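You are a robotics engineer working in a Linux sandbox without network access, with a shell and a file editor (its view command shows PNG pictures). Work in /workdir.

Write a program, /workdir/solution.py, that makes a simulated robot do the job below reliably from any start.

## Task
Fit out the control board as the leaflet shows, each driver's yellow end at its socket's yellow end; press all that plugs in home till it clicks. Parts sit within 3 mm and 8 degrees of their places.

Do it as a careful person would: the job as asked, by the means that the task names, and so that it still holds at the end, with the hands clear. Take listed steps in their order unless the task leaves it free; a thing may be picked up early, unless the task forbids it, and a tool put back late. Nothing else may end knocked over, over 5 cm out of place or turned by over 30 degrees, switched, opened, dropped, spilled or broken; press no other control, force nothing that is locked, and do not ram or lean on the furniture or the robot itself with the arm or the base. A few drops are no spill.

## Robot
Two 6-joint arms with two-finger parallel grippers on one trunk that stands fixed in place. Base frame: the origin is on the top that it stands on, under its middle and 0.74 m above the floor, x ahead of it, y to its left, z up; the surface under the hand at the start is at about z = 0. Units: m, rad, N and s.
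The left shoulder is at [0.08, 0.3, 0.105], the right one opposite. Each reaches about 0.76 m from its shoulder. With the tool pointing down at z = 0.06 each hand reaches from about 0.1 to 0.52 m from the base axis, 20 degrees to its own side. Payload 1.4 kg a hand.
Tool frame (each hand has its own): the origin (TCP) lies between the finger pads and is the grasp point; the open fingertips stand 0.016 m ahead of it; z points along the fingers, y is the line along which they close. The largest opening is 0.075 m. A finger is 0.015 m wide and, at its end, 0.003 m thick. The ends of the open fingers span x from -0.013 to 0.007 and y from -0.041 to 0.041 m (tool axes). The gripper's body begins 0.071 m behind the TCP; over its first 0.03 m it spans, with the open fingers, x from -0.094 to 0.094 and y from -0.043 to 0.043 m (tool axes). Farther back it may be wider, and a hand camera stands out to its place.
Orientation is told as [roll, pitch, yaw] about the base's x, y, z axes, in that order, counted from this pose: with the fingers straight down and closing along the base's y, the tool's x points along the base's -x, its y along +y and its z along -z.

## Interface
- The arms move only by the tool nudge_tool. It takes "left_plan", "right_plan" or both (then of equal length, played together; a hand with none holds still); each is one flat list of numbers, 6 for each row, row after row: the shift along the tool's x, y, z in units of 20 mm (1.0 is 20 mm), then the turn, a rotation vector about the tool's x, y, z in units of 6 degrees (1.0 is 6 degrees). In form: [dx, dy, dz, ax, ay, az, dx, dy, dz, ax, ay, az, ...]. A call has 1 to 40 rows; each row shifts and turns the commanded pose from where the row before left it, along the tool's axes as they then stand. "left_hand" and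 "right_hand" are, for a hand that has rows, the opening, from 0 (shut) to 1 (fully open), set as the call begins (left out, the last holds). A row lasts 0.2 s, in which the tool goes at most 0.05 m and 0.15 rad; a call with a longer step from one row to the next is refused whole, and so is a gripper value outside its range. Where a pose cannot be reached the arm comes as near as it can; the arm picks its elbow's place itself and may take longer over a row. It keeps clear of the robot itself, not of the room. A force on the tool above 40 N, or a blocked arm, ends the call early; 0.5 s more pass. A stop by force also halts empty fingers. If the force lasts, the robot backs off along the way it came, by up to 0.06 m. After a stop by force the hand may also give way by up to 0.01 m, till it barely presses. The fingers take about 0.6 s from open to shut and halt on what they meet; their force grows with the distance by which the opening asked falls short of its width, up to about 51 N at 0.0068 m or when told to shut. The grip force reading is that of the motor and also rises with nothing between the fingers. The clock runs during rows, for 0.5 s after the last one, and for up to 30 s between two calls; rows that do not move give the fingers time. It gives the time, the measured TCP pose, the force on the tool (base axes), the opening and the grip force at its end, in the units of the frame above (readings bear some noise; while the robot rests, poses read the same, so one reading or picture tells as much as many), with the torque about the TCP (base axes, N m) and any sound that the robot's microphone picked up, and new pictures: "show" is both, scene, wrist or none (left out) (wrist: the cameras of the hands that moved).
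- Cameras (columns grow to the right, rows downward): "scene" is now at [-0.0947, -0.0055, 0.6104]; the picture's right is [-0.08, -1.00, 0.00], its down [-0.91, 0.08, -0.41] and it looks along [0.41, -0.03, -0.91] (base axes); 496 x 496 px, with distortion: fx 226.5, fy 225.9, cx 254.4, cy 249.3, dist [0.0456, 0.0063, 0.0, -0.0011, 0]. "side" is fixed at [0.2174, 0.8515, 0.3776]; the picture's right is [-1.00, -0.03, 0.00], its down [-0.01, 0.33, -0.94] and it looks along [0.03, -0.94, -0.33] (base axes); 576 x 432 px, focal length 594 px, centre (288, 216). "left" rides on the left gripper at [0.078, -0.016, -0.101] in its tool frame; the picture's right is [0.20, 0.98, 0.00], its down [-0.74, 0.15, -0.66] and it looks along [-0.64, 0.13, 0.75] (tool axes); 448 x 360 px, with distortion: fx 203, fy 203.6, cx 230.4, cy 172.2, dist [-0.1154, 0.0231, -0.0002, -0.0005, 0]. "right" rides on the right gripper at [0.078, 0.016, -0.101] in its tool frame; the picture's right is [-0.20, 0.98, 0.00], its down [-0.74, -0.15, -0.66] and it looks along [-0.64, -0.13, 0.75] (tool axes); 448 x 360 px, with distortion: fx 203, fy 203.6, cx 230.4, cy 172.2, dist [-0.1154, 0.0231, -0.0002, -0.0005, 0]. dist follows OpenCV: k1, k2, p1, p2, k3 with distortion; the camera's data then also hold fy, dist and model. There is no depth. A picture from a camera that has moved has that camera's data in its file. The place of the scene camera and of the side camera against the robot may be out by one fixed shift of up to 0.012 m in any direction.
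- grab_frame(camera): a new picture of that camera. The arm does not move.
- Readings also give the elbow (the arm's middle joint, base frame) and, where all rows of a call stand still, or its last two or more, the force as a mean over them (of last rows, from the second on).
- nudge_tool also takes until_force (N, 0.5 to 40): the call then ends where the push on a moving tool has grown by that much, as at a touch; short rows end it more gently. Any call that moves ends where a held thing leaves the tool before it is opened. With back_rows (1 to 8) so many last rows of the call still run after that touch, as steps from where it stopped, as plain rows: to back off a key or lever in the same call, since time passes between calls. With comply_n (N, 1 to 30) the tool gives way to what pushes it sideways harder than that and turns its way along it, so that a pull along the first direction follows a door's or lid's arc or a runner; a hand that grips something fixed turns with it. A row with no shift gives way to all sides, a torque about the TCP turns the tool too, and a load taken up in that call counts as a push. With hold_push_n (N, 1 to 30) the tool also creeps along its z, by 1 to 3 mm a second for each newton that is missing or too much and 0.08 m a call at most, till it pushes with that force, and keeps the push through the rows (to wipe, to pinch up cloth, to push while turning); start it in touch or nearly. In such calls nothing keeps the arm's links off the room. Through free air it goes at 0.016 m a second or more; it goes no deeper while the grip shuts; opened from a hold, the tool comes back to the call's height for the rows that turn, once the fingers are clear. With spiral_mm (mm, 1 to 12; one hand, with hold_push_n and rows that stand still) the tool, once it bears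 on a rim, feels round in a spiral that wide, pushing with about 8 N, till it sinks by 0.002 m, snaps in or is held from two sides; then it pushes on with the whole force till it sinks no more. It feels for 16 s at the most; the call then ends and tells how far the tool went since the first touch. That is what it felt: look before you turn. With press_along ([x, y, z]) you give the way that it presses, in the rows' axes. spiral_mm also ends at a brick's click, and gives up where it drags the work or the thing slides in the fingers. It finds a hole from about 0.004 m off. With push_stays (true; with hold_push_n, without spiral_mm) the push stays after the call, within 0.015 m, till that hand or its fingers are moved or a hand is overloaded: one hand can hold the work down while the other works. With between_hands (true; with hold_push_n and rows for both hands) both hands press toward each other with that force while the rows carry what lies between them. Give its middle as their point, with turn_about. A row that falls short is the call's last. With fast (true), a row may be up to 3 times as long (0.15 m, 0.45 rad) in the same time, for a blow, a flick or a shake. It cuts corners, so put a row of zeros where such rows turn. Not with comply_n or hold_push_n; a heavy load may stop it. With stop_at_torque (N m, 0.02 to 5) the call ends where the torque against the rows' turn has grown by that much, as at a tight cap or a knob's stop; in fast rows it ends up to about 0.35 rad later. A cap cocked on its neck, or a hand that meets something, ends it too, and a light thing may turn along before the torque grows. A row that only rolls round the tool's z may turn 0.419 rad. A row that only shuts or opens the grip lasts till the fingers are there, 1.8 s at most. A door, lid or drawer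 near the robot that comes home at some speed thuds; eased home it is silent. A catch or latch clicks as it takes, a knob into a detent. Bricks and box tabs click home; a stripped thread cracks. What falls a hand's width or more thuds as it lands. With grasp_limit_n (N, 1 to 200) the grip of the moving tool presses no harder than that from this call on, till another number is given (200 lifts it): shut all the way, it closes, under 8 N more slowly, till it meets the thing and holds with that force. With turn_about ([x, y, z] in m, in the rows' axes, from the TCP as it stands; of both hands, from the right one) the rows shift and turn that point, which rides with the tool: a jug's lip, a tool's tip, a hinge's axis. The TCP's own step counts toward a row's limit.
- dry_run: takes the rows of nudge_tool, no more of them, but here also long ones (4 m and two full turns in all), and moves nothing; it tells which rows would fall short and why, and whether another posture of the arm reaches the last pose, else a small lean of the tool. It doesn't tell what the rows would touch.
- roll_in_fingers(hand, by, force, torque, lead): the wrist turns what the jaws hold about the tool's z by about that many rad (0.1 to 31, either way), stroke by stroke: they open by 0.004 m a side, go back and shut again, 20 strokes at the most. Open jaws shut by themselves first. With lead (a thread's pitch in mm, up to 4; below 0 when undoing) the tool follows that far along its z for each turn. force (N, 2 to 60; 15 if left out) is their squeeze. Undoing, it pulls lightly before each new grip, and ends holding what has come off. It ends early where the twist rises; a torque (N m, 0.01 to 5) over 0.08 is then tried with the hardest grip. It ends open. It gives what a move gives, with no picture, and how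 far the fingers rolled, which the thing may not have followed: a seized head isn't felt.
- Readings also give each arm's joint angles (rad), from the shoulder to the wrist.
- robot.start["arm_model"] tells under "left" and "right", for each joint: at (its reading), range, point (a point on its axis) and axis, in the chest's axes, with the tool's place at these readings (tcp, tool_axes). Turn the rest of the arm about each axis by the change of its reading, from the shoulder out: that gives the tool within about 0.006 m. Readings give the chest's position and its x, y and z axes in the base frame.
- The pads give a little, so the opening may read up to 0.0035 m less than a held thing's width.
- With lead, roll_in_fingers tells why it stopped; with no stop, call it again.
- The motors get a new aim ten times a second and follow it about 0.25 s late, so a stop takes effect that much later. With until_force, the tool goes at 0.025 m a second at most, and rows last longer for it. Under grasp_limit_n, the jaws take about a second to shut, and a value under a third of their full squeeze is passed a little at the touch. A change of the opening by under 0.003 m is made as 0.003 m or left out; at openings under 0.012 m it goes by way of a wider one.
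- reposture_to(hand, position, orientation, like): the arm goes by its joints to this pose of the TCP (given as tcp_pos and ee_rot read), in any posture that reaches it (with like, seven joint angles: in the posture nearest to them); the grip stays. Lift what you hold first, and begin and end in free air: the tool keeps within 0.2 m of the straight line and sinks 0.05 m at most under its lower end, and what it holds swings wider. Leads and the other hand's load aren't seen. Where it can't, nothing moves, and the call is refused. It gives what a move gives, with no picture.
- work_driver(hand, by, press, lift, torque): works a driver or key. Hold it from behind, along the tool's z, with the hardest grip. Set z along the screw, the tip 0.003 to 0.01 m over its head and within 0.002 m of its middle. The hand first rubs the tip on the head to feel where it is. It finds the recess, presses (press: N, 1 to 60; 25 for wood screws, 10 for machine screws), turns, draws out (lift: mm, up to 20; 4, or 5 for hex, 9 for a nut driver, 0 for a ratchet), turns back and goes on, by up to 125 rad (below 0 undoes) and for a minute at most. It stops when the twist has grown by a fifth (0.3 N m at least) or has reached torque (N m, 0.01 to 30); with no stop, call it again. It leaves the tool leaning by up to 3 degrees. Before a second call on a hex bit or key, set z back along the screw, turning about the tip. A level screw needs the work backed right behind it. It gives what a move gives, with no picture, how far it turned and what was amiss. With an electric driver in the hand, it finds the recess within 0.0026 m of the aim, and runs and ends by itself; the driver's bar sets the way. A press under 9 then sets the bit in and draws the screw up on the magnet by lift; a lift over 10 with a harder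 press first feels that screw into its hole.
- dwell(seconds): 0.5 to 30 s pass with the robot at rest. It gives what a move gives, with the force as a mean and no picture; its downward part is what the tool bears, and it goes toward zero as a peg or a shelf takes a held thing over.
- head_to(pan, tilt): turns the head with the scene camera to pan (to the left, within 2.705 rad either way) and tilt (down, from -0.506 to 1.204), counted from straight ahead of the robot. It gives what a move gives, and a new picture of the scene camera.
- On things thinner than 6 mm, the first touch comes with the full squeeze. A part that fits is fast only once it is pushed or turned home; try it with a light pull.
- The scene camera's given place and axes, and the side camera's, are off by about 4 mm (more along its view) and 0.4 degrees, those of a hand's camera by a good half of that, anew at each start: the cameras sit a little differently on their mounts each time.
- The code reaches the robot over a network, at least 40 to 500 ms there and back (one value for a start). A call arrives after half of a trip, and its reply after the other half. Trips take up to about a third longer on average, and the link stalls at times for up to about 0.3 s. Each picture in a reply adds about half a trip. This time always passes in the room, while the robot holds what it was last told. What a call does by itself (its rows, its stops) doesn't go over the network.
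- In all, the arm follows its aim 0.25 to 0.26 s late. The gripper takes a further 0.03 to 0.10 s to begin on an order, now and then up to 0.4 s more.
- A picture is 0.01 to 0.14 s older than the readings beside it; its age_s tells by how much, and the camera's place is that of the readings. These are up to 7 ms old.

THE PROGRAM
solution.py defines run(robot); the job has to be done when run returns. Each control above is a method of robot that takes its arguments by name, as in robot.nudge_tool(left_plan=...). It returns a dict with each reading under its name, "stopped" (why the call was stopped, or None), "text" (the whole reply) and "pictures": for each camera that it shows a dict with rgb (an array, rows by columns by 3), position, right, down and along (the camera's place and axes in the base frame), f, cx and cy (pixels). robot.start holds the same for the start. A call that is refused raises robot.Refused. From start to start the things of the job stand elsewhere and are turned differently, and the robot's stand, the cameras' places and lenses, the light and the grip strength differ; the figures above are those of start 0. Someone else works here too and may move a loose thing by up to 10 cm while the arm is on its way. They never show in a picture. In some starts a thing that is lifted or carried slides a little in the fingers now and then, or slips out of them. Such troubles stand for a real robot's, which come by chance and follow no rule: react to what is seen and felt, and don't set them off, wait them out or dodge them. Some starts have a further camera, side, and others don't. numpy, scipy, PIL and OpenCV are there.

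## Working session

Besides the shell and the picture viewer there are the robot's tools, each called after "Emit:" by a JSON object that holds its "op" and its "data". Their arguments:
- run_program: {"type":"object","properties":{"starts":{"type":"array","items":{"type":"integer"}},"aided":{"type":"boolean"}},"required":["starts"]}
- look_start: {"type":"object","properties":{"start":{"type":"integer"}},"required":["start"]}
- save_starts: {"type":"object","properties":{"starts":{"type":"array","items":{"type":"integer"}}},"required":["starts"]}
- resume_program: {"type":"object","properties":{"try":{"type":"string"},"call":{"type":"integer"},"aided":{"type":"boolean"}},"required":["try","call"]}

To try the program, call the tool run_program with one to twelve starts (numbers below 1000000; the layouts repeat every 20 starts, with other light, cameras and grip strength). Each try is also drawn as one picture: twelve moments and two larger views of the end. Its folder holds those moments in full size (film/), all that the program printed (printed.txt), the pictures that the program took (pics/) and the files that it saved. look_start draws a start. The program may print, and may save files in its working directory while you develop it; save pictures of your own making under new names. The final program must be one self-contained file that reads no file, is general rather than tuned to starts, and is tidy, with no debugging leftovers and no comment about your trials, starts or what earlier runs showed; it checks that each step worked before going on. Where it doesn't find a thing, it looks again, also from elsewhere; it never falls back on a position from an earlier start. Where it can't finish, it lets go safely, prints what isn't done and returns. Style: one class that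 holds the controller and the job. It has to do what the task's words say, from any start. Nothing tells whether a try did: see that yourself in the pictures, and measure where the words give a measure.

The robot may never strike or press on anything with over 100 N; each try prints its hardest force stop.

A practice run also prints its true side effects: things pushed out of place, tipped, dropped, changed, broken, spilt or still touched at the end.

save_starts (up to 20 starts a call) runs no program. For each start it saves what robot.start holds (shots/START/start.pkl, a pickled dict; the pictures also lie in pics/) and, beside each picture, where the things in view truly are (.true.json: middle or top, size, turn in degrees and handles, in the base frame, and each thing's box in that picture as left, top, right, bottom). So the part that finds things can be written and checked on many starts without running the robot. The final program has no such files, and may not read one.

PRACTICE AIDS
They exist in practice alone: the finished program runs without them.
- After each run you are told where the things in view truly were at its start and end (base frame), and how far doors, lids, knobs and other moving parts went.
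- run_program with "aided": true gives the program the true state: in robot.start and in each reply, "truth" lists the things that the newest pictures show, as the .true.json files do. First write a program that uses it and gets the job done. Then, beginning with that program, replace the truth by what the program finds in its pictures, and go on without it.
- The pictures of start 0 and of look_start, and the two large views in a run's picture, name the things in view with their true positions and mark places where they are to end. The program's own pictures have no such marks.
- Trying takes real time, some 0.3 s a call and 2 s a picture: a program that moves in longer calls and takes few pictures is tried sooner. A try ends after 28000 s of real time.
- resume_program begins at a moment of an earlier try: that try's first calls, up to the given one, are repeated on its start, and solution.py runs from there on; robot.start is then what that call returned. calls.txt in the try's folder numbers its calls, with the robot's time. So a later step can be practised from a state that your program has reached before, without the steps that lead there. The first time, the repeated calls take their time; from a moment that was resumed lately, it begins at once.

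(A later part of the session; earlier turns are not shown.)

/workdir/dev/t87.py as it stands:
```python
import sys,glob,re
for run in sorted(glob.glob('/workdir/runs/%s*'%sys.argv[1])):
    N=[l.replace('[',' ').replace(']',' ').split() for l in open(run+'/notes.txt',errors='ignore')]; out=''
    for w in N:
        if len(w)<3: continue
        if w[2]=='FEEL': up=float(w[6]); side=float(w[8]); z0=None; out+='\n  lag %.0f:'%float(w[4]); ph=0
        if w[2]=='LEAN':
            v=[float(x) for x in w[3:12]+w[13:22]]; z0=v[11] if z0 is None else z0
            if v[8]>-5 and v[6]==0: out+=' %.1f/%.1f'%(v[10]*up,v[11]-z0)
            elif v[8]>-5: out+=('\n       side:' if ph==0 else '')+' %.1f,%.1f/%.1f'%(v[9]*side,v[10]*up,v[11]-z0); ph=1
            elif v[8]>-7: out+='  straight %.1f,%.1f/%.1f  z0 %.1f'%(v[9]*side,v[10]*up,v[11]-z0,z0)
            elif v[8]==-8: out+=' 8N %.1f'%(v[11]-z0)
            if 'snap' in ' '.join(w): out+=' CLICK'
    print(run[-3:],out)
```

```bash
cd /workdir; cat src/j_handle.py src/l_job.py
```

```text
from i_grasps import *

IN_FINGERS = scatter([0.0012, 0.0004, 0.0012], [0.025, 0.07, 0.025])
SLIPS = {None: scatter([0.004, 0.004, 0.0003], [0.03, 0.03, 0.15]), 'board': scatter([0.0015, 0.0015, 0.004], [0.1, 0.1, 0.06]),
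         **dict.fromkeys(HANDS, scatter([0.003, 0.0003, 0.003], [0.02, 0.2, 0.02]))}
SOFTS = [(1.2, 4), (0.5, 3), (0, 4)]
PLAIN = ('stick', 'relay')


def support(fit, miss, cov):
    """The log likelihood of a fit, if the belief that it misses has this covariance."""
    pull, firm = fit.pull + fit.info @ miss, np.eye(6) + cov @ fit.info
    return (pull @ np.linalg.solve(firm, cov @ pull) - np.linalg.slogdet(firm)[1]) / 2


class Job(Job):
    # ------------------------------------------------------------ taking and passing a part

    def fit_part(self, part, view, belief, wide):
        """The best fit of a part within the belief, or within the wide one if that is clearly better."""
        shape, others = part.shape, self.others(view, part)
        grounds = [*BEDS, PAINT['pcb']] if shape.kind == 'bridge' else grounds_round(view, belief.pivot, 1.5 * shape.radius)
        X, _, area = merit(view, shape, belief.X, others, grounds, 12)
        if area < (450 if shape.kind in PLAIN else 80):
            return None
        if shape.kind in PLAIN:
            fits = [trace(view, shape, others, prior, self.rng) for prior in [belief] + [wide] * 2 * int(area > 800)]
        else:
            fits = [align(view, shape, belief.X, others, belief, SOFTS[1:])]
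            fits += [align(view, shape, start, others, wide, SOFTS) for start in (belief.X, X)]
        for fit in filter(None, fits):
            colour, fit.near = merit(view, shape, fit.X, others, grounds)[1] / area, fit is fits[0]
            if shape.kind in PLAIN:
                fit.value = fit.score + (0.05 + 8 / fit.length + 0.4 * (part.holder in HANDS)) * fit.near
                fit.there = fit.score + 2 * max(colour, 0) > 2.1 or part.holder in HANDS
            else:
                fit.value = colour + fit.edges / area + (0.1 + 40 / area) * fit.near
                fit.there = max(colour + 0.5 * fit.edges / area, fit.edges / area + 0.3 * (part.holder in HANDS)) > 0.2 - 0.5 * fit.near
            fit.words = 'area', int(area), 'colour', colour, 'values', np.array([f.value for f in fits if f and hasattr(f, 'value')])
        return max(filter(None, fits), key=lambda fit: (fit.there, fit.value), default=None)

    def sight_part(self, part, view):
        """Measures a part in a picture; tells whether it is there, or None if the picture cannot show it."""
        belief, size = self.belief(part, view), part.shape.radius / MM
        own, slip = belief.J[:, part.cells], SLIPS[part.holder]
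        wide = Record(X=belief.X, pivot=belief.pivot, cov=belief.cov + own @ slip @ own.T)
        fit = self.fit_part(part, view, belief, wide)
        if fit is None:
            return None
        # A part's outline tells little of its distance and of how it leans toward the camera.
        lean = 2.2 if part.shape.kind in PLAIN else 0.8
        doubt = scatter([1e-4, 1e-4, norm(belief.pivot) / size], np.array([lean, lean, 0.15]) / size, facing(belief.pivot))
        fit.pull, fit.info = (np.linalg.solve(np.eye(6) + fit.info @ doubt, term) for term in (fit.pull, fit.info))
        miss = gap(fit.X, belief.X, belief.pivot)
        odds = support(fit, miss, wide.cov) - support(fit, miss, belief.cov)
        self.log('part', part.name, part.holder, view.name, 'near' if fit.near else 'wide', fit.there, *fit.words, 'miss', miss * 1e3, 'odds', odds)
        if fit.there:
            self.loosen(part, slip * (not fit.near and odds > (-1 if part.shape.kind in PLAIN else 4)))
            self.fuse(part, view, fit, belief.pivot)
        return bool(fit.there)

    def look(self, hand, part):
        """Measures the boards and a part in a picture from a hand; tells what was seen of the control board and the part."""
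        view = self.snap(hand)
        board = self.sight_board(view)
        for tray in self.trays.values():
            self.sight_large(tray, view)
        seen = Record(view=view, board=board, part=self.sight_part(part, view))
        self.shown(view, part)
        return seen

    def watch(self, part):
        """Brings the free hand's camera to see a held part from another side; tells whether it could."""
        hand, spot, axis = OTHER[part.holder], self.where(part)[:3, 3], self.where(part)[:3, 2] * [1, 1, 0]
        own = unit(carry(self.tool(part.holder), self.mounts[part.holder][:3, 3]) - spot)

        def cost(side, far):
            return 3 * ((side @ own) ** 2 + (side[:, 2] - 0.45) ** 2 + np.maximum(side @ axis, 0) * (part.shape.kind == 'stick')) + 10 * far

        try:
            self.viewpoint(hand, spot, 0.11, 0.3, cost, part, -0.72, 12000)
        except Setback:
            return False
        return True

    def approach(self, hand, M, away):
        """Goes to a pose that lies off M by a move, or by as much of it as the arm can reach."""
        q, reach = self.joints(hand, shifted(M, np.linspace(0, 1, 8)[:, None] * away))
        if reach[0] < 0:
            raise Setback(f'the {hand} hand cannot reach there')
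        self.travel(hand, q[np.cumprod(reach[1:] > 0.03).sum()])

    def fingers(self, hand, opening):
        self.nudge(hand, STILL, opening)

    def withdraw(self, hand, width, distance):
        """Opens the fingers and draws them back; the robot may halt once as the thing leaves them."""
        self.fingers(hand, wide_of(width))
        M = backed(self.tool(hand), distance)
        if self.slide(hand, M):
            self.slide(hand, M)

    def check_grasp(self, hand, part, grasp):
        """Gives up a grasp that no longer suits the part as it is now seen; else tells how much room it leaves."""
        q, reach = self.joints(hand, self.where(part) @ grasp.G)
        room = self.room(hand, q, self.walls(hand, [part]), np.array([grasp.width, wide_of(grasp.width)])[:, None, None], False).min()
        self.log('grasp', hand, 'reach', reach, 'room', room * 1e3)
        if reach < 0.01 or room < (-0.0005 if part.holder in HANDS else -0.0035):
            raise Setback(f'the {hand} hand has no room to take the {part.name}')
        return room

    def take(self, hand, part, grasp):
        """Brings open fingers round a part, looking at it on the way, and shuts them."""
        self.trying = hand, grasp.G
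        depth = min(TIP[2] - carry(inv(grasp.G), part.shape.verts)[:, 2].min(), 0.025)
        self.fingers(hand, wide_of(grasp.width))
        M = backed(self.where(part) @ grasp.G, depth + 0.004)
        self.approach(hand, M, -0.026 * M[:3, 2])
        for back in (depth + 0.004, depth + 0.004, 0):
            if self.look(hand, part).part is False and part.holder not in HANDS:
                self.forget(part)
                raise Setback(f'the {part.name} is not where it was')
            tight = self.check_grasp(hand, part, grasp) < 0.004 and part.holder not in HANDS
            self.settle(hand, backed(self.where(part) @ grasp.G, back))
        off = gap(inv(self.tool(hand)) @ self.where(part), inv(grasp.G), np.zeros(3))
        if norm(off[:3] * ([0.8, 0.8, 0.45] if tight else 1)) > 0.003:
            raise Setback(f'the {hand} hand is held off the {part.name}')
        self.fingers(hand, 0)
        self.log('shut', hand, self.opening[hand] * 1e3, grasp.width * 1e3, self.reply[hand + '_gripper_force'], off[:3] * 1e3)
        if not -grasp.give < self.opening[hand] - grasp.width < 0.002 or self.opening[hand] < 0.0004:
            self.fingers(hand, wide_of(grasp.width))
            self.back_off(hand)
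            if part.holder not in HANDS:
                self.forget(part)
            raise Setback(f'the {hand} hand has missed the {part.name}')
        off *= [1, 0, 0.5, 0, 1, 0]  # The fingers centre the part, and may have been stopped by what it lies on.
        self.place(part, twist(off, np.zeros(3)) @ inv(grasp.G), IN_FINGERS + np.diag(off * off), hand)
        part.grasp = grasp

    def wedged(self, part, view):
        """Whether a picture shows that the radio card has taken its holder along."""
        X, others = inv(self.camera(view)) @ self.where(part), self.others(view, things=[part])
        _, pink, area = merit(view, CARD_HOLDER, X, others, BEDS[:3], 2)
        self.log('WEDGED', pink / (area + 1), area)
        return pink > area + 50

    def pick(self, hand, part, grasp):
        self.rest(OTHER[hand])
        lift = self.lift_of(part)
        self.take(hand, part, grasp)
        M = self.tool(hand)
        self.settle(hand, shifted(M, lift), tries=1)
        view = self.look(hand, part).view
        if part.shape.kind == 'radio' and self.wedged(part, view):
            self.settle(hand, M, tries=2)
            self.let_go(part, None)
            raise Setback(f'the {part.name} is wedged in its holder')

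    def meeting(self, part, grasp, count=20000):
        """A posture for the hand that holds a part, in which the other can take it."""
        giver, taker = part.holder, OTHER[part.holder]
        turns = facing(self.rng.normal(size=(count, 3))) @ spin(Z_AXIS, self.rng.uniform(-np.pi, np.pi, count))
        M = pose(turns, self.rng.uniform((0.2, -0.12, 0.12), (0.38, 0.12, 0.27), (count, 3)))
        N = M @ part.X @ grasp.G
        keep = (joints_for(giver, M)[1] > 0.1) & (joints_for(taker, N)[1] > 0.1)
        (a, reach_a), (b, reach_b) = (self.joints(hand, np.array([T[keep], backed(T[keep], 0.055)])) for hand, T in ((giver, M), (taker, N)))
        cost = 3 * pinch_cost(np.minimum(reach_a, reach_b).min(0), 0.35) + 0.2 * norm((a[0] - self.q[giver]) * JOINT_WEIGHTS) + 3 * M[keep, 2, 3]
        walls = self.walls(None)
        for k in np.argsort(cost)[:600]:
            if min(self.room(giver, a[:, k], walls).min(), self.room(taker, b[:, k], walls).min()) < 0.025:
                continue
            arms = [self.arm_shapes(hand, Record(q={hand: q[0, k]}, opening=self.opening))[:-1] for hand, q in ((giver, a), (taker, b))]
            if all(self.room(hand, q[:, k], joined([walls_of(*link) for link in arm])).min() > 0.025
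                   for hand, q, arm in zip((taker, giver), (b, a), arms)):
                return a[0, k]
        raise Setback('the hands find no place to meet')

    def pass_on(self, part, grasp):
        giver, taker, width = part.holder, OTHER[part.holder], part.grasp.width
        self.trying = taker, grasp.G
        self.rest(taker)
        self.travel(giver, self.meeting(part, grasp))
        self.look(giver, part)
        if self.watch(part):
            self.look(taker, part)
        self.check_grasp(taker, part, grasp)
        self.take(taker, part, grasp)
        self.withdraw(giver, width, 0.045)
        for hand in (taker, giver):
            self.look(hand, part)
        self.rest(giver)

    def set_down(self, part, count=4000):
        """Lays a held part on a free spot of the table or of a parts board."""
        hand, shape = part.holder, part.shape
        R = facing(0.4 * self.rng.normal(size=(count, 3)) - Z_AXIS) @ spin(Z_AXIS, self.rng.uniform(-np.pi, np.pi, count))
        X = pose(R @ part.X[:3, :3])
        spots = np.c_[self.rng.uniform((0.17, -0.4), (0.45, 0.4), (count, 2)), self.rng.choice([0, 0.009], count)]
        points, own = carry(X, shape.verts), carry(X @ inv(part.X), hand_shape(hand, wide_of(part.grasp.width)).verts)
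        drop = np.maximum(points[..., 2].min(1) - own[..., 2].min(1), 0) + 0.002
        X = shifted(X, spots - np.c_[points.mean(1)[:, :2], points[..., 2].min(1) - drop])
        M = X @ inv(part.X)
        q, reach = self.joints(hand, np.array([M, backed(M, 0.035), shifted(M, 0.04 * Z_AXIS)]))
        cost = pinch_cost(reach.min(0), 0.3) + 3 * norm(spots - (0.3, 0, 0)) + 200 * drop - 3 * (X[:, 2, :3] @ shape.ups.T).max(1)
        walls, floors = self.walls(None), self.floors()
        free = (reach.min(0) > 0.06) & (clearance(walls, spots[:, None] + 0.004 * Z_AXIS) > 0.003)
        for k in [k for k in np.argsort(cost) if free[k]][:600]:
            patch = np.c_[carry(X[k], shape.skin)[:, :2], np.full(len(shape.skin), spots[k, 2])]
            around = (patch + 0.012 * np.array([X_AXIS, -X_AXIS, Y_AXIS, -Y_AXIS])[:, None]).reshape(-1, 3)
            if (clearance(walls, around + 0.004 * Z_AXIS) > 0 > clearance(floors, patch[:, None] - 0.002 * Z_AXIS).max()
                    and self.room(hand, q[:, k], walls, wide_of(part.grasp.width), False).min() > 0.001):
                self.rest(OTHER[hand])
                self.travel(hand, q[2, k])
                self.settle(hand, M[k], 0.001)
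                self.let_go(part, None)
                self.forget(part)
                self.shunned.clear()
                return
        raise Setback(f'there is no free spot for the {part.name}')

    def shift(self, part):
        """Moves a part that cannot be gripped properly where it lies to a free spot."""
        rough = self.rough_grasps(part)
        for hand, grasps in sorted(((hand, self.picks(hand, part, rough)) for hand in HANDS), key=lambda pair: cheapest(pair[1])):
            if len(grasps.cost):
                self.pick(hand, part, some(grasps, grasps.cost.argmin()))
                return self.set_down(part)
        self.forget(part)
        raise Setback(f'no hand can take the {part.name}')

    def let_go(self, part, holder):
        """Opens the fingers round a part that the table or the control board bears, and draws them back."""
        hand = part.holder
        self.release(part, holder)
        self.withdraw(hand, part.grasp.width, 0.035)

    def release(self, part, holder):
        self.place(part, (inv(self.board.X) if holder else np.eye(4)) @ self.where(part), scatter(0.001, 0.04), holder)

    def shown(self, view, part):
        pass
from k_plug import *

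TOO_AWKWARD = 12
TROUBLES = (Setback, ValueError, LookupError, cv2.error)


class Job(Job):
    # ------------------------------------------------------------ the job

    def socket_of(self, part, step):
        """The seat of a step in which a part stands, if it does."""
        depth, aside = dict(stick=(-0.004, 0.009), bridge=(IN_MOUTH, 0.005)).get(step.shape.kind, (-0.0015, 0.003))
        return next((seat for seat in step.seat @ np.array(step.shape.twins) if self.sunk(part, seat, depth, aside)), None)

    def confirm(self, step, part, seat, hand, clicked):
        """A part that has been put in is done if it has clicked, or is seen to sit low after being pressed twice."""
        self.ease(OTHER[hand])
        seen = clicked or self.look(hand, part).part
        self.log('END', step.name, clicked, seen, gap(self.on_seat(part, seat), np.eye(4), np.zeros(3)) * 1e3)
        low = self.sunk(part, seat) and self.rise(part, seat) < HOME
        if seen is False:
            self.forget(part)
        elif clicked or low and (step.presses > 1 or step.shape.kind == 'bridge'):
            self.place(part, seat, scatter(0.0003, 0.01), 'board')
            step.part = part
        self.back_off(OTHER[hand])

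    def ease_of(self, part):
        return min(cheapest(self.picks(hand, part)) for hand in HANDS)

    def advance(self, step):
        """Takes the next action that a step needs."""
        held = [part for part in self.parts if part.holder in HANDS]
        if held and held[0].shape is not step.shape:
            return self.set_down(held[0])
        fitted = [other.part for other in self.steps]
        parts = held or [part for part in self.parts if part.shape is step.shape and part.X is not None and part not in fitted]
        if not parts:
            return self.find_parts(step.shape)
        part = min(parts, key=lambda part: part.holder is None and self.socket_of(part, step) is None and self.ease_of(part))
        seat = None if held else self.socket_of(part, step)
        if seat is not None and part.holder is None:
            self.release(part, 'board')
        if seat is not None and step.presses < 2 and step.shape.kind != 'stick':
            step.presses += 1
            return self.confirm(step, part, seat, *self.press_home(part, seat))
        plan = self.best_plan(part, step)
        if plan.cost > TOO_AWKWARD * (1 + step.shifts) or len(self.shunned) > 3:
            step.shifts += 1
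            return self.set_down(part) if held else self.shift(part)
        self.log('PLAN', step.name, plan.cost, plan.hands, np.array([g.cost for g in plan.grasps]))
        if not held:
            step.presses = 0
            self.pick(plan.hands[0], part, plan.grasps[0])
        elif len(plan.hands) > 1:
            self.pass_on(part, plan.grasps[1])
        else:
            seat = plan.grasps[0].seat
            self.confirm(step, part, seat, plan.hands[0], self.plug_in(part, seat))

    def attempt(self, action, *arguments):
        """Runs an action; after a setback the hands are drawn back and the board is checked. Tells whether it worked."""
        self.trying = None
        try:
            action(*arguments)
            return True
        except TROUBLES as trouble:
            print(trouble)
            self.log('SETBACK', trouble)
        self.shunned += [self.trying] if self.trying else []
        self.fence_in(0)
        for hand in sorted(HANDS, key=lambda hand: self.held(hand) is None):
            with suppress(*TROUBLES):
                self.back_off(hand)
        with suppress(*TROUBLES):
            self.sight_board(self.snap('scene'))
        return False

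    def fit(self, step):
        setbacks, self.shunned = 0, []
        for _ in range(40):
            if step.part is None and setbacks < 14:
                setbacks += not self.attempt(self.advance, step)

    def clear_away(self, hand):
        """Lays down what a hand still holds and takes the hand out of the way."""
        if self.held(hand):
            self.set_down(self.held(hand))
        self.rest(hand)

    def work(self):
        if self.first_look():
            for step in self.steps[:-1] + self.steps:
                self.fit(step)
            for hand in HANDS:
                any(self.attempt(self.clear_away, hand) for _ in range(3))
        undone = [step.name for step in self.steps if step.part is None]
        print('Not done: ' + ', '.join(undone) if undone else 'All parts are fitted.')
```

```bash
cd /workdir/dev; cat sub.py; python3 t87.py 026 2>&1 | cut -c1-260 | head -70
```

```text
def sub(path,a,b,n=1):
    path='/workdir/'+path; s=open(path).read(); assert a in s,(path,a); open(path,'w').write(s.replace(a,b,n))
def between(path,a,b,new):
    path='/workdir/'+path; s=open(path).read(); i=s.index(a); k=s.index(b,i) if b else len(s); open(path,'w').write(s[:i]+new+s[k:])
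101 
  lag 12: 1.8/0.0 2.1/0.2 2.4/-0.0 2.5/0.0 3.0/0.2 2.6/0.2
       side: -1.8,2.6/-0.1 1.2,1.8/-0.6 1.1,2.6/-1.2 1.4,2.1/-1.1  straight 0.8,1.6/-3.9  z0 -3.1 8N -6.0 CLICK
102 
  lag 13: -1.1/0.0 1.4/-0.9 1.6/-1.3 1.8/-1.7 1.7/-1.7 2.1/-1.6
       side: -0.1,1.6/-1.3 0.3,1.9/-1.3 0.5,2.2/-1.3 2.9,2.0/-2.4  straight 2.6,1.7/-5.6  z0 -1.2 8N -8.5 CLICK
103 
  lag 19: 3.2/0.0 4.2/0.3 3.1/-0.7 3.2/-0.7 2.8/-0.6 2.6/-0.6 2.6/-0.6
       side: 0.4,3.5/-1.8 0.6,2.8/-1.8 0.8,2.9/-1.9 0.9,2.9/-1.8  straight 1.0,4.4/-3.0  z0 -2.2 8N -5.2 CLICK
104 
  lag 8: -0.2/0.0 1.8/-1.3 1.9/-1.2 2.1/-1.4 2.2/-1.3 2.3/-1.3 2.5/-1.3
       side: -2.7,2.0/-1.6 -1.7,2.4/-1.9 0.6,2.5/-2.6 0.9,2.2/-2.7  straight 0.1,2.5/-5.7  z0 -2.2 8N -7.3 CLICK
106 
  lag 10: 2.0/0.0 1.9/0.1 1.9/0.0 2.2/-0.1 2.2/0.0 2.3/-0.0
       side: -1.6,1.8/0.2 0.9,1.8/0.6 3.1,2.0/-0.1 3.4,1.9/0.0  straight 1.6,1.5/-3.4  z0 -2.8 8N -6.0 CLICK
108 
  lag 12: 1.3/0.0 2.2/0.4 2.2/0.4 2.1/0.4 2.4/0.6 2.5/0.7
       side: -1.7,2.2/0.5 0.0,1.9/0.1 0.9,2.4/-0.5 1.1,2.1/-0.5  straight 0.5,2.4/-2.8  z0 -2.5 8N -5.1 CLICK
110 
  lag 16: 0.4/0.0 -0.6/-0.1 -0.6/-0.2 -0.6/-0.1 -0.7/-0.2 -0.8/-0.2
       side: -1.7,-0.1/-0.1 -1.1,-0.3/0.0 -0.9,-0.4/0.1 3.8,-0.1/-0.1  straight 4.4,0.5/-1.2  z0 -1.2 8N -3.0
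  lag 16: 1.6/0.0 1.1/0.0 0.3/-0.2 -0.0/-0.1 0.0/-0.1 -0.1/-0.2
       side: -1.7,0.2/-0.3 -1.2,0.4/0.0 -1.1,0.4/0.1 -0.9,0.4/0.2  straight 1.7,1.4/-1.8  z0 -1.3 8N -2.2
  lag 16: 0.5/0.0 0.5/0.0 0.2/0.0 0.1/0.1 0.2/0.4 1.0/0.3
       side: 2.6,1.2/0.1 3.1,1.4/0.3 3.2,1.4/0.3 3.4,1.6/0.3  straight 5.1,2.4/-1.1  z0 -1.6 8N -1.1
  lag 16: 0.7/0.0 3.0/-1.3 3.2/-1.3 3.5/-1.2 3.7/-1.2 4.1/-1.1
       side: -2.7,3.6/-1.0 -2.4,3.8/-1.0 -0.4,4.1/-1.5 0.5,4.0/-0.7  straight -0.5,3.6/-4.9  z0 -1.2 8N -6.8 CLICK
111 
  lag 11: 0.6/0.0 0.4/0.2 0.2/0.1 -1.9/0.1 -4.2/0.2 -2.3/0.4 -1.4/0.2 0.9/0.3 3.5/-0.4 3.6/-0.5 3.7/-0.5 3.9/-0.4
       side: -2.2,3.9/-0.8 -2.1,3.9/-0.9 -0.5,3.5/-0.8 2.5,3.8/-1.4  straight 2.0,3.6/-3.9  z0 -1.9 8N -6.1 CLICK
112 
  lag 12: -1.5/0.0 -4.4/0.2 -4.7/0.0 -4.0/-0.3 -2.0/-0.4 0.8/-0.6 1.6/-1.4 1.6/-1.7
       side: -1.0,1.7/-1.0 1.0,1.1/-2.9 2.1,1.3/-2.7 3.4,1.7/-1.6  straight 1.3,0.7/-5.7  z0 -1.0 8N -8.2 CLICK
113 
  lag 12: 2.4/0.0 2.5/0.0 2.3/-0.5 2.0/-0.5 0.5/-0.6 -4.2/-0.8 -7.0/-1.2 -6.0/-1.3 -5.2/-0.9 -1.4/-0.1 2.6/0.0 4.4/-0.0 3.9/-0.2 3.5/-0.2 1.7/-0.4 0.6/-1.0 -0.4/-1.2 -1.6/-1.7 -6.4/-3.4
       side: 1.3,-6.2/-3.4 1.8,-6.2/-3.2 2.1,-6.3/-3.1 3.3,-6.5/-2.8  straight 2.8,-5.3/-3.9  z0 -1.1 8N -4.1
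  lag 12: 4.2/0.0 4.2/-0.1 3.3/-0.2 1.6/-1.3 1.4/-1.2 0.9/-1.2 -1.8/-1.4
       side: -2.5,-1.7/-1.6 -2.1,-1.9/-1.4 -1.4,-1.9/-1.3 0.6,-2.0/-1.6  straight 1.7,-0.8/-3.2  z0 -0.5 8N -5.0 CLICK
116 
  lag 11: 0.5/0.0 0.3/0.1 0.2/0.1 -0.7/0.5 -3.1/0.7 -3.1/0.7 -3.2/0.7
       side: -1.3,-2.9/0.9 -0.6,-3.2/0.9 -0.5,-3.4/1.0 0.6,-3.5/1.4  straight 1.4,-2.9/-0.4  z0 -0.8 8N -1.4
  lag 10: 0.8/0.0 0.3/0.0 -0.5/0.2 -1.2/0.6 -2.9/0.5 -3.0/0.5 -3.1/0.6
       side: -1.0,-3.2/0.6 -0.7,-3.1/0.6 -0.2,-3.2/0.9 0.3,-3.2/1.0  straight 1.1,-2.9/-0.2  z0 -0.5 8N -1.9
  lag 10: 0.6/0.0 0.5/0.1 0.4/0.1 -0.6/0.3 -2.3/0.5 -2.7/0.6 -2.7/0.6
       side: -0.6,-2.6/0.3 -0.3,-2.6/1.0 0.1,-2.9/1.0 1.2,-2.7/0.9  straight 2.2,-1.9/-0.6  z0 -1.8 8N -2.5
  lag 10: -0.0/0.0 0.2/-0.0 0.8/0.1 2.9/-1.1 2.8/-1.2 3.2/-1.1 4.4/-0.8
       side: 2.0,3.4/-1.0 2.2,3.4/-0.8 2.5,3.4/-0.7 2.5,3.7/-0.5  straight 2.0,3.4/-3.6  z0 -0.3 8N -5.5 CLICK
117 
  lag 13: -0.0/0.0 1.2/0.0 3.8/0.0 6.8/-0.2 6.5/-0.1 4.7/-0.1 2.5/0.1 0.9/0.2 -0.1/0.1 -2.6/0.2 -4.6/0.4 -0.9/0.3 1.0/0.0 2.5/0.2 5.7/0.0
  lag 12: 2.6/0.0 3.4/0.0 6.0/-0.1 5.5/0.0 5.1/0.0 3.0/0.1 0.7/0.3 -0.6/0.4 -2.0/0.3 -2.6/0.3
       side: -0.8,-3.1/0.3 -0.6,-3.2/0.2 0.5,-3.4/0.3 1.8,-4.5/0.1  straight 1.6,-3.2/-1.1  z0 -3.6 8N -3.4
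  lag 12: 1.1/0.0 2.1/0.2 3.7/0.3 7.6/0.0 8.7/-0.2 8.0/-0.0 5.9/0.1 3.5/0.1 1.9/0.2 -0.1/0.3 -0.5/0.3 -2.8/0.2 -5.7/0.5 -5.8/0.6
       side: -2.3,-5.5/0.5 -1.3,-6.0/0.2 -1.3,-5.5/0.0 -0.9,-5.7/0.2  straight -0.7,-5.1/-1.0  z0 -4.1 8N -3.9
  lag 12: 0.9/0.0 0.9/0.0 3.8/-0.2 5.8/-1.6 6.3/-1.3 5.5/-1.3 5.5/-1.2 5.3/-1.2 5.1/-1.0 4.9/-1.0
       side: -1.6,5.8/-0.9 -0.9,5.4/-0.8 1.1,5.8/-1.8 1.4,5.9/-2.0  straight 0.9,6.7/-5.3  z0 -2.8 8N -6.6 CLICK
```

```bash
cd /workdir; cat src/h_parts.py src/i_grasps.py
```

```text
from g_survey import *

SIGNS = dict(blue=1, red=1, scarlet=1, green=1, orange=1, purple=1, yellow=1, black=0.5, ivory=0.25)
QUARTER_TURNS = turn_of((spin(Z_AXIS, np.arange(4)[:, None] * np.pi / 2) @ facing(np.r_[np.eye(3), -np.eye(3)])).reshape(-1, 3, 3))
BEDS = [PAINT[name] for name in ('wood', 'grain', 'ply', 'pink')]
BOARD_BEDS = BEDS + [PAINT[name] for name in ('pcb', 'terminal', 'black', 'case', 'yellow', 'cream', 'steel')]


def lying(shape, X):
    """How like a pose is to one in which the shape usually lies, from 0 to 1."""
    return max(0, (shape.ups @ X[2, :3]).max()) ** 20


def alike(a, b):
    return a.shape is b.shape and any(norm(turn_of((inv(a.X) @ b.X @ twin)[:3, :3])) < 0.5 for twin in a.shape.twins)


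def distinct(ideas):
    """The best idea of each sort, the best first."""
    ideas = sorted(ideas, key=lambda idea: -idea.value)
    return [idea for k, idea in enumerate(ideas) if not any(alike(idea, better) for better in ideas[:k])]


class Job(Job):
    # ------------------------------------------------------------ finding the parts

    def aboard(self, spot):
        """Whether a spot lies over the control board."""
        return bool((abs(carry(inv(self.board.X), spot)[:2]) < (0.125, 0.085)).all())

    def known(self, aboard):
        """The things whose place is known, but for those on which parts are looked for."""
        return [t for t in self.things if t.X is not None and t not in [*self.trays.values()] + [self.board] * aboard]

    def marked(self, view, aboard):
        """The view with the signs of unknown parts on the table, or on the control board."""
        signs = np.clip(evidence(view.rgb, list(SIGNS), BOARD_BEDS if aboard else BEDS) - 0.5, 0, 1)
        view.signs = (signs * np.array([*SIGNS.values()], F32)).max(-1) * self.masked(view, things=self.known(aboard)).open
        return view

    def shot(self, view, spot, thing=None, radius=0.028):
        into = inv(self.camera(view))
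        return Record(view=view, into=into, others=self.others(view, thing), grain=carry(into, spot)[2] / view.lens.f / MM,
                      grounds=[*grounds_round(view, carry(into, spot), radius), PAINT['pink']])

    def centred(self, views, spot):
        """The middle of what all pictures show near a spot."""
        steps = np.arange(-0.03, 0.031, 0.003)
        grid = np.stack(np.meshgrid(spot[0] + steps, spot[1] + steps, steps + 0.031 + 0.04 * self.aboard(spot)), -1).reshape(21, -1, 3)
        mass = 1
        for view in views:
            px = pixels(view.lens, carry(inv(self.camera(view)), grid)).astype(F32)
            mass = mass * (0.02 + cv2.remap(blur(np.minimum(view.signs, 0.7), 1), px, None, cv2.INTER_LINEAR))
        for _ in range(6):
            weight = mass * np.exp(-(norm(grid - spot) / 0.02) ** 2)
            spot = np.tensordot(weight, grid) / weight.sum()
        return spot

    def worth(self, shots, shape, poses, reach=0):
        """The evidence for a shape in mm2 a picture, and the poses shifted to where it is best."""
        total, moved = 0, []
        for shot, X in zip(shots, poses):
            Y, value, _ = merit(shot.view, shape, shot.into @ X, shot.others, shot.grounds, reach)
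            total += value * shot.grain ** 2
            moved.append(inv(shot.into) @ Y)
        return total / len(shots), moved

    def placed(self, shots, shape, X):
        """An idea of what lies where: a turned shape, shifted onto the pictures."""
        value, poses = self.worth(shots, shape, [X] * len(shots), 5)
        middles = carry(np.array(poses), shape.middle)
        rays = unit(middles - [inv(shot.into)[:3, 3] for shot in shots])
        across = 1.02 * np.eye(3) - rays[:, :, None] * rays[:, None]
        middle = np.linalg.solve(across.sum(0), np.einsum('nij,nj->i', across, middles))
        return Record(value=value * len(shots) + 150 * lying(shape, X), shape=shape, X=shifted(poses[0], middle - middles[0]))

    def refined(self, shots, idea, softs=(1.2,) * 4 + (0.5,) * 3 + (0,) * 4, flat=False):
        """An idea fitted closely, and rated by its colours, its edges and how flat it lies."""
        shape, X, edges = idea.shape, idea.X, 0
        if flat:
            up = X[:3, :3] @ shape.ups[np.argmax(shape.ups @ X[2, :3])]
            X = twist(np.r_[0, 0, 0, np.cross(up, Z_AXIS)], carry(X, shape.middle)) @ X
        X, poses, cov = align_all(shots, shape, X, softs, 0.002 if flat else 0.4)
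        for shot, Y in zip(shots, poses):
            middle = carry(shot.into @ Y, shape.middle)
            fit = compare(shot.view, shape, shot.into @ Y, shot.others, middle, 0)
            edges += fit.edges * shot.grain if fit else 0
        colour = self.worth(shots, shape, poses)[0]
        return Record(value=colour * len(shots) + 0.4 * edges + 150 * lying(shape, X), shape=shape, X=X, colour=colour, edges=edges)

    def recognise(self, views, spot, shapes):
        """What lies at the spot, and by how much that idea beats any other."""
        spot = self.centred(views, spot)
        shots = [self.shot(view, spot) for view in views]
        ideas = [self.placed(shots, shape, inv(shot.into) @ X) for shape in shapes for shot in shots[-2:]
                 for X in guesses(shot.view, shape, carry(shot.into, spot), shot.grounds, shot.into[:3, 2], 3)]
        ideas = distinct([self.refined(shots, idea) for idea in distinct(ideas)[:5]])
        best = ideas[0]
        turned = [self.placed(shots, shape, best.X @ twist(np.r_[0, 0, 0, turn], shape.core))
                  for shape in shapes if shape.kind == best.shape.kind for turn in QUARTER_TURNS]
        ideas = distinct(ideas + [self.refined(shots, idea) for idea in distinct(turned)[:7] if not alike(idea, best)])
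        ideas = distinct(ideas + [self.refined(shots, ideas[0], [0.5] * 3 + [0] * 7, flat) for flat in (False, True)])
        ideas[0].lead = ideas[0].value - max([0] + [idea.value for idea in ideas[1:]])
        ideas[0].ideas = ideas
        return ideas[0]

    def floors(self, *more):
        return joined([walls_of(TABLE, np.eye(4))] + [walls_of(t.shape, t.X) for t in (*self.trays.values(), *more)])

    def lay(self, part, X):
        """Takes a part to lie at a pose, at the height at which it rests on what is under it."""
        shape, lifts = part.shape, np.arange(-0.003, 0.007, 0.00025)
        if shape.kind == 'stick' and X[2, 1] < 0:
            X = X @ HALF_TURN
        middle, points = carry(X, shape.middle), carry(X, shape.skin[(shape.skin[:, 2] >= 0) | (X[2, 2] < 0.9)])
        points = middle + (points - middle) * (1 if shape.kind == 'bridge' else [0.7, 0.7, 1])
        clear = clearance(self.floors(self.board), points + lifts[:, None, None] * Z_AXIS) > -0.0001
        rests = clear[-1] and not clear[0]
        self.place(part, shifted(X, rests * lifts[clear.argmax()] * Z_AXIS),
                   scatter([0.002, 0.002, 0.0007 if rests else 0.002], np.array([0.04, 0.04, 0.06]) * min(1, 0.04 / shape.radius)))

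    def forget(self, part):
        """Gives up the estimate of a part; the search for it will begin where it was."""
        self.hints.append(self.middle(part))
        part.X = part.holder = None

    def find_bridge(self, bridge, views):
        """Finds the bridge, however it lies, in pictures from above."""
        shape, paints = bridge.shape, ['grey', 'black']
        plan = self.plan(views, 0.033, paints, BEDS) * self.area()[..., None]
        found = [plan_search(plan, shape, paints, np.arange(45) * np.pi / 22.5, spin(X_AXIS, roll))[0][1]
                 for roll in np.arange(5) * np.pi / 4]
        spot = np.median(carry(np.array(found), shape.middle), 0)
        shots = [Record(view=view, into=inv(self.camera(view)), others=self.others(view, bridge), grounds=BEDS, grain=1)
                 for view in views]
        shots = sorted(shots, key=lambda shot: -self.worth([shot], shape, found[:1], 10)[0])[:3]
        ideas = [self.refined(shots, self.placed(shots, shape, shifted(X, 0.004 * Z_AXIS)), [3] * 5 + [1.5] * 5 + [0.5] * 5)
                 for X in found]
        best = max(ideas, key=lambda idea: idea.value)
        self.log('bridge', [int(i.value) for i in ideas], best.X[:3, 3], best.X[2, :3])
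        if best.value > 1000:
            self.lay(bridge, best.X)

    def area(self):
        """The cells of the plan where parts may lie."""
        return (PLAN_X > 0.125) & (PLAN_X < 0.64) & (abs(PLAN_Y - self.board.X[1, 3]) < 0.56)

    def blobs(self, views, aboard):
        """Spots on the table, or on the control board, where the pictures show something unknown; the clearest first."""
        maps, strength, height = [self.marked(view, aboard).signs for view in views], 0, 0
        for level in (0.047, 0.057, 0.07) if aboard else (0.005, 0.015, 0.025, 0.04):
            total, weight = 0, 0.5
            for view, signs in zip(views, maps):
                px, shown = plan_pixels(view, self.camera(view), level)
                total, weight = total + cv2.remap(signs, px, None, cv2.INTER_LINEAR) * shown, weight + shown
            mean = blur((total / weight).astype(F32), 1.3) * self.area()
            height, strength = np.where(mean > strength, level, height), np.maximum(mean, strength)
        peaks = np.flatnonzero((strength == cv2.dilate(strength, np.ones((9, 9), np.uint8))) & (strength > 0.05))
        peaks = peaks[np.argsort(-strength.flat[peaks])]
        spots = np.c_[PLAN_X.flat[peaks], PLAN_Y.flat[peaks], height.flat[peaks]]
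        return [spot for spot in spots if self.aboard(spot) == aboard and self.vacant(spot)]

    def vacant(self, spot):
        """Whether a spot lies clear of all that is known."""
        known = joined([walls_of(t.shape, self.where(t)) for t in self.known(self.aboard(spot))])
        return clearance(known, spot + np.outer([0, 0.008], Z_AXIS)) > 0.008

    def identify(self, spot):
        """Looks at a spot from several sides till it is clear which of the missing parts lies there, and how."""
        hand, aboard, views, sides, idea = HANDS[int(spot[1] < 0)], self.aboard(spot), [], [], None
        missing = {id(part.shape): part for part in self.parts if part.X is None and part.shape.kind != 'bridge'}

        def cost(side, far):
            if not sides:
                return 1.5 * (1 - side[:, 2]) + 8 * far
            total = 3 * np.maximum((side @ np.array(sides).T).max(1) - 0.55, 0) + 4 * np.maximum(0.5 - side[:, 2], 0) + 8 * far
            return total - (abs(side @ idea.X[:3, 0]) if idea else 0)

        self.rest(OTHER[hand])
        for _ in range(4):
            sides.append(self.viewpoint(hand, spot, 0.11, 0.19, cost))
            views.append(self.snap(hand))
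            for thing in (self.board, self.trays[hand]):
                self.sight_large(thing, views[-1])
            view = self.marked(views[-1], aboard)
            seen = carry(inv(self.camera(view)), spot)
            near = crop(view.signs, window_of(view.lens, seen[None], 0.022 * view.lens.f / seen[2]))
            if near.sum() * (seen[2] / view.lens.f / MM) ** 2 < 25:
                return
            if len(views) > 1:
                idea = self.recognise(views, spot, [part.shape for part in missing.values()])
                self.log('idea', spot * 1e3, len(views), idea.shape.kind, idea.shape.colour, int(idea.value), int(idea.lead), idea.X[2, :3])
                if idea.value < 90 * len(views):
                    return
                spot = carry(idea.X, idea.shape.middle)
                if idea.lead > 120 and idea.value > 200 * len(views):
                    break
        if idea.value > 120 * len(views):
            self.lay(missing[id(idea.shape)], idea.X)

    def examine(self, spots):
        """Identifies what lies at these spots, as long as parts are missing."""
        while spots and any(part.X is None for part in self.parts[:-1]):
            spot = spots.pop(0)
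            self.fence_in(0, [other for other in spots[:12] if norm(other - spot) > 0.03])
            with suppress(Setback):
                self.identify(spot)
            spots = [other for other in spots if self.vacant(other)]
        self.fence_in(0)

    def find_parts(self, shape):
        """Looks for the parts whose place is not known, till one more of this shape is found."""
        def missing():
            return sum(part.X is None and part.shape is shape for part in self.parts)

        before, hints, self.hints = missing(), self.hints, []
        self.examine([spot for spot in hints if spot[2] < 0.04 + 0.05 * self.aboard(spot)])
        if missing() < before:
            return
        views, bridge = self.survey(), self.parts[-1]
        if bridge.X is None:
            self.find_bridge(bridge, views)
        self.examine(self.blobs(views, False)[:24])
        if missing() >= before:
            self.examine(self.blobs(views, True)[:4])
        if missing() >= before:
            self.forget_loose()
            raise Setback(f'the {shape.colour} {shape.kind} is not found')
from h_parts import *

SLACK, LEAST_OPENING = 0.006, 0.013


def grasps_of(shape):
    """Ways to hold a part: the tool's pose in its frame, the width, the middle and the area of the contact."""
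    low, high = shape.corners.min(1), shape.corners.max(1)
    cell, rows = max(MM, shape.radius / 50), []
    for axis in (1, 2) if shape.kind == 'bridge' else (0, 1):
        y = np.eye(3)[axis]
        steps = [np.arange(a + cell / 2, b, cell) if k != axis else [0] for k, (a, b) in enumerate(zip(low.min(0), high.max(0)))]
        points = np.stack(np.meshgrid(*steps), -1).reshape(-1, 3)
        inside = (((points[:, None] > low) & (points[:, None] < high)) | (y > 0)).all(-1)
        faces = np.array([np.where(inside, reach, -1).max(1) for reach in (high[:, axis], -low[:, axis])])
        body = inside[:, low[:, 2] >= 0].any(1)
        for z in spin(y, np.arange(24) * np.pi / 12) @ np.roll(y, 1):
            for R in (np.c_[np.cross(way, z), way, z] for way in (y, -y)):
                P = points @ R
                (x0, _, z0), x1 = P[body].min(0), P[body, 0].max()
                if shape.kind == 'bridge':
                    z0 = P[body & (abs(points[:, 0]) < 0.02), 2].min()
                across, depth = np.meshgrid(np.linspace(-1, 1, 5) * min((x1 - x0) / 4, 0.02), [3.5, 4.5, 6, 8, 10.5, 14, 19])
                origins = np.c_[across.ravel() + (x0 + x1) / 2, np.zeros(depth.size), z0 + depth.ravel() * MM] - TIP
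                x, back = P[:, 0] - origins[:, :1], TIP[2] - (P[:, 2] - origins[:, 2:])
                under = (back > 0) & (x < 0.0068) & (x > -0.0034 - 0.89 * back)
                reach = np.where(under, faces[:, None], -1).max(-1)
                touch = (under & body & (abs(back - 0.0125) < 0.0105) & (x > -0.014)) & (faces[:, None] > reach[..., None] - 0.0012)
                area = touch.sum(-1).min(0) * (cell / MM) ** 2
                for k in np.flatnonzero((area > 14) & (reach.sum(0) < 0.06)):
                    offset = y * (reach[0, k] - reach[1, k]) / 2
                    rows.append((pose(R, R @ origins[k] + offset), reach[:, k].sum(), points[touch[:, k].all(0) | touch[0, k]].mean(0) + offset, area[k]))
    G, width, contact, area = map(np.array, zip(*rows))
    firm = 25 / area + 10 * abs(contact[:, 0]) * (shape.kind == 'bridge')
    return Record(G=G, width=width, give=0.0045 + 0 * width, contact=contact, firm=firm, cost=firm,
                  luck=np.random.default_rng(0).random(len(G)))


def some(grasps, which, extra=0):
    """A choice of grasps, with more cost."""
    return Record(**{key: values[which] + (extra if key == 'cost' else 0) for key, values in vars(grasps).items()})


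def cheapest(grasps):
    return grasps.cost.min(initial=np.inf)


def backed(M, distance):
    return M @ pose(p=-distance * Z_AXIS)


def wide_of(width):
    return np.maximum(width + SLACK, LEAST_OPENING)


def pinch_cost(room, enough):
    """The cost of passing something with little room."""
    return np.maximum(1 - room / enough, 0) ** 2


class Job(Job):
    # ------------------------------------------------------------ choosing how to hold a part

    def grasps(self, shape):
        if shape.grasps is None:
            shape.grasps = grasps_of(shape)
        return shape.grasps

    def rough_grasps(self, part, count=3000):
        """Ways to pinch a lying part across its middle, whichever faces or edges the fingers meet."""
        X, middle = self.where(part), self.middle(part)
        yaw, pitch, lean = self.rng.uniform(-1, 1, (3, count))
        R = spin(Z_AXIS, np.pi * yaw) @ spin(Y_AXIS, pitch) @ spin(X_AXIS, 0.4 * lean ** 3) @ DOWN
        points = carry(X, part.shape.verts) - middle
        across, depth = R[:, :, 1] @ points.T, self.rng.uniform(0.2, 0.9, count) * points[:, 2].min()
        tips = middle + R[:, :, 1] * (across.max(1) + across.min(1))[:, None] / 2 + depth[:, None] * Z_AXIS
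        width = np.ptp(across, axis=1)
        cost = 30 * width + 50 * depth + abs(lean) ** 3
        rough = Record(G=inv(X) @ pose(R, tips - R @ TIP), width=width, give=width, contact=0 * tips, firm=cost + 3, cost=cost)
        return some(rough, width < 0.06)

    def beam(self, grasps, count):
        """Cheap grasps of many sorts."""
        return some(grasps, np.argsort(grasps.cost + 0.6 * grasps.luck)[:count])

    def distrust(self, hand, grasps):
        """The cost of grasps that are like those with which a hand has lately failed."""
        cost = np.zeros(len(grasps.G))
        for G in [G for failed, G in self.shunned if failed == hand]:
            apart = norm(carry(grasps.G, TIP) - carry(G, TIP)) / 0.006, norm(norm(grasps.G[:, :3, :3] - G[:3, :3])) / 0.6
            cost += 0.4 + 2 * np.exp(-apart[0] ** 2 - apart[1] ** 2)
        return cost

    def workable(self, hand, grasps, X, lift, lean, walls, spare=0.0008):
        """The grasps that a hand can reach and leave at a part's pose and carry off by a lift; with their cost there."""
        M = X @ grasps.G
        q, reach = self.joints(hand, np.array([M, backed(M, 0.035), shifted(M, lift)]))
        tilt = np.arccos(np.clip(-M[:, 2, 2], -1, 1))
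        keep = (reach[0] > 0.06) & (reach.min(0) > -0.04) & (tilt < lean)
        cost = tilt ** 2 + pinch_cost(reach.min(0), 0.25) + 2 * (reach.min(0) < 0.06) + self.distrust(hand, grasps)
        grasps, q, M = some(grasps, keep, cost[keep]), q[0, keep], M[keep]
        grasps.q = q
        if not keep.any():
            return grasps
        opening = wide_of(grasps.width)[:, None, None]
        room = self.room(hand, q, walls, opening, False, 0.006)
        aside = self.room(hand, self.joints(hand, shifted(M, 0.004 * Z_AXIS))[0], walls, opening, False, 0.006)
        keep = room > -0.0015
        return some(grasps, keep, (0.7 * pinch_cost(aside, 0.004) + (0.4 + 200 * spare) * pinch_cost(room, spare))[keep])

    def lift_of(self, part):
        """The move that takes a part off the table or out of a socket."""
        return 0.025 * self.where(part)[:3, 2] if part.holder == 'board' else 0.04 * Z_AXIS

    def picks(self, hand, part, grasps=None):
        return self.workable(hand, grasps or self.grasps(part.shape), self.where(part), self.lift_of(part), 1.0, self.walls(None, [part]))

    def fittings(self, hand, part, step, grasps):
        """The grasps with which a hand can plug a part in, each with the seat, in the board's frame, that it leads to."""
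        found, walls = [], self.walls(None, [part])
        for twin in step.shape.twins:
            X = self.board.X @ step.seat @ twin
            fits = self.workable(hand, grasps, X, (step.shape.plug + 0.02) * unit(X[:3, 2] + Z_AXIS), 0.75, walls, 0.006)
            aim = strain(hand, fits.q, X[:3, 3], -18 * X[:3, 2])
            fits.cost += 0.6 * fits.cost + 60 * norm(fits.contact[:, :2]) + 1.5 * norm(aim) + 3 * (joint_room(fits.q + aim) < 0.03)
            if step.shape.kind == 'stick' and len(fits.q):
                fits.cost += 0.5 * (fits.G[:, 2, 0] > 0)  # The hand would shade it from its camera.
                fits.cost += min(self.backing(OTHER[hand], step.seat, fits.q[fits.cost.argmin()]).cost, 7)
            fits.seat = np.broadcast_to(step.seat @ twin, fits.G.shape)
            found.append(vars(fits))
        return Record(**{key: np.concatenate([fits[key] for fits in found]) for key in found[0]})

    def pass_costs(self, giver, given, taken):
        """For each pair of grasps: the cost of passing the part from the one to the other."""
        rel = inv(given.G)[:, None] @ taken.G
        cost, balls = np.full(rel.shape[:2], np.inf), self.close_balls[OTHER[giver]]
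        planes, corners = walls_of(hand_shape(giver, 0, SLACK), np.eye(4))
        pairs = np.argwhere(rel[..., 2, 2] < 0.35)
        for a, b in (chunk.T for chunk in np.array_split(pairs, len(pairs) // 200 + 1) if len(chunk)):
            openings = np.array([taken.width[b] - 0.001, wide_of(taken.width[b])])
            points = carry(rel[a, b], balls.points + balls.sides * openings[..., None, None])
            body = clearance((planes[12:], corners[12:]), points[1][:, balls.radii > 0], 0.004, 0.01)
            points[..., 1] = abs(points[..., 1]) - given.width[a, None] / 2
            room = np.minimum(body, clearance((planes[6:12], corners[6:12]), points, balls.radii, 0.006).min(0))
            cost[a, b] = np.where(room > 0.0005, 1 + 2.5 * pinch_cost(room, 0.005) + 3 * np.maximum(rel[a, b, 2, 2], 0), np.inf)
        return cost

    def best_plan(self, part, step):
        """The cheapest chain of (hand, grasp) that takes a part from where it is to its seat, and its cost."""
        every, plans = self.grasps(part.shape), []
        ends = {hand: self.beam(self.fittings(hand, part, step, every), 120) for hand in HANDS}
        starts = {part.holder: self.as_held(part)} if part.holder in HANDS else {hand: self.picks(hand, part) for hand in HANDS}
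        for passes in range(3):
            for hand, first in starts.items():
                if 1.5 * passes + cheapest(first) >= min([np.inf] + [plan.cost for plan in plans]):
                    continue
                hands = [(hand, OTHER[hand])[k % 2] for k in range(passes + 1)]
                between = self.beam(some(every, slice(None), self.distrust(OTHER[hand], every)), 200)
                layers = [self.beam(first, 120), between][:passes] + [ends[hands[-1]]] if passes else [
                    self.fittings(hand, part, step, first)]
                if not len(layers[-1].cost):
                    continue
                total, back = layers[0].cost, []
                for giver, given, taken in zip(hands, layers, layers[1:]):
                    sums = total[:, None] + self.pass_costs(giver, given, taken) + taken.cost
                    total, back = sums.min(0), [sums.argmin(0)] + back
                chosen = [total.argmin()]
                for links in back:
                    chosen.insert(0, links[chosen[0]])
                plans.append(Record(cost=total.min(), hands=hands, grasps=[some(*pair) for pair in zip(layers, chosen)]))
        return min(plans, key=lambda plan: plan.cost, default=Record(cost=np.inf))

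    def as_held(self, part):
        return Record(G=inv(part.X)[None], width=part.grasp.width[None], contact=part.grasp.contact[None],
                      cost=np.array([part.grasp.firm]), luck=np.zeros(1))
```

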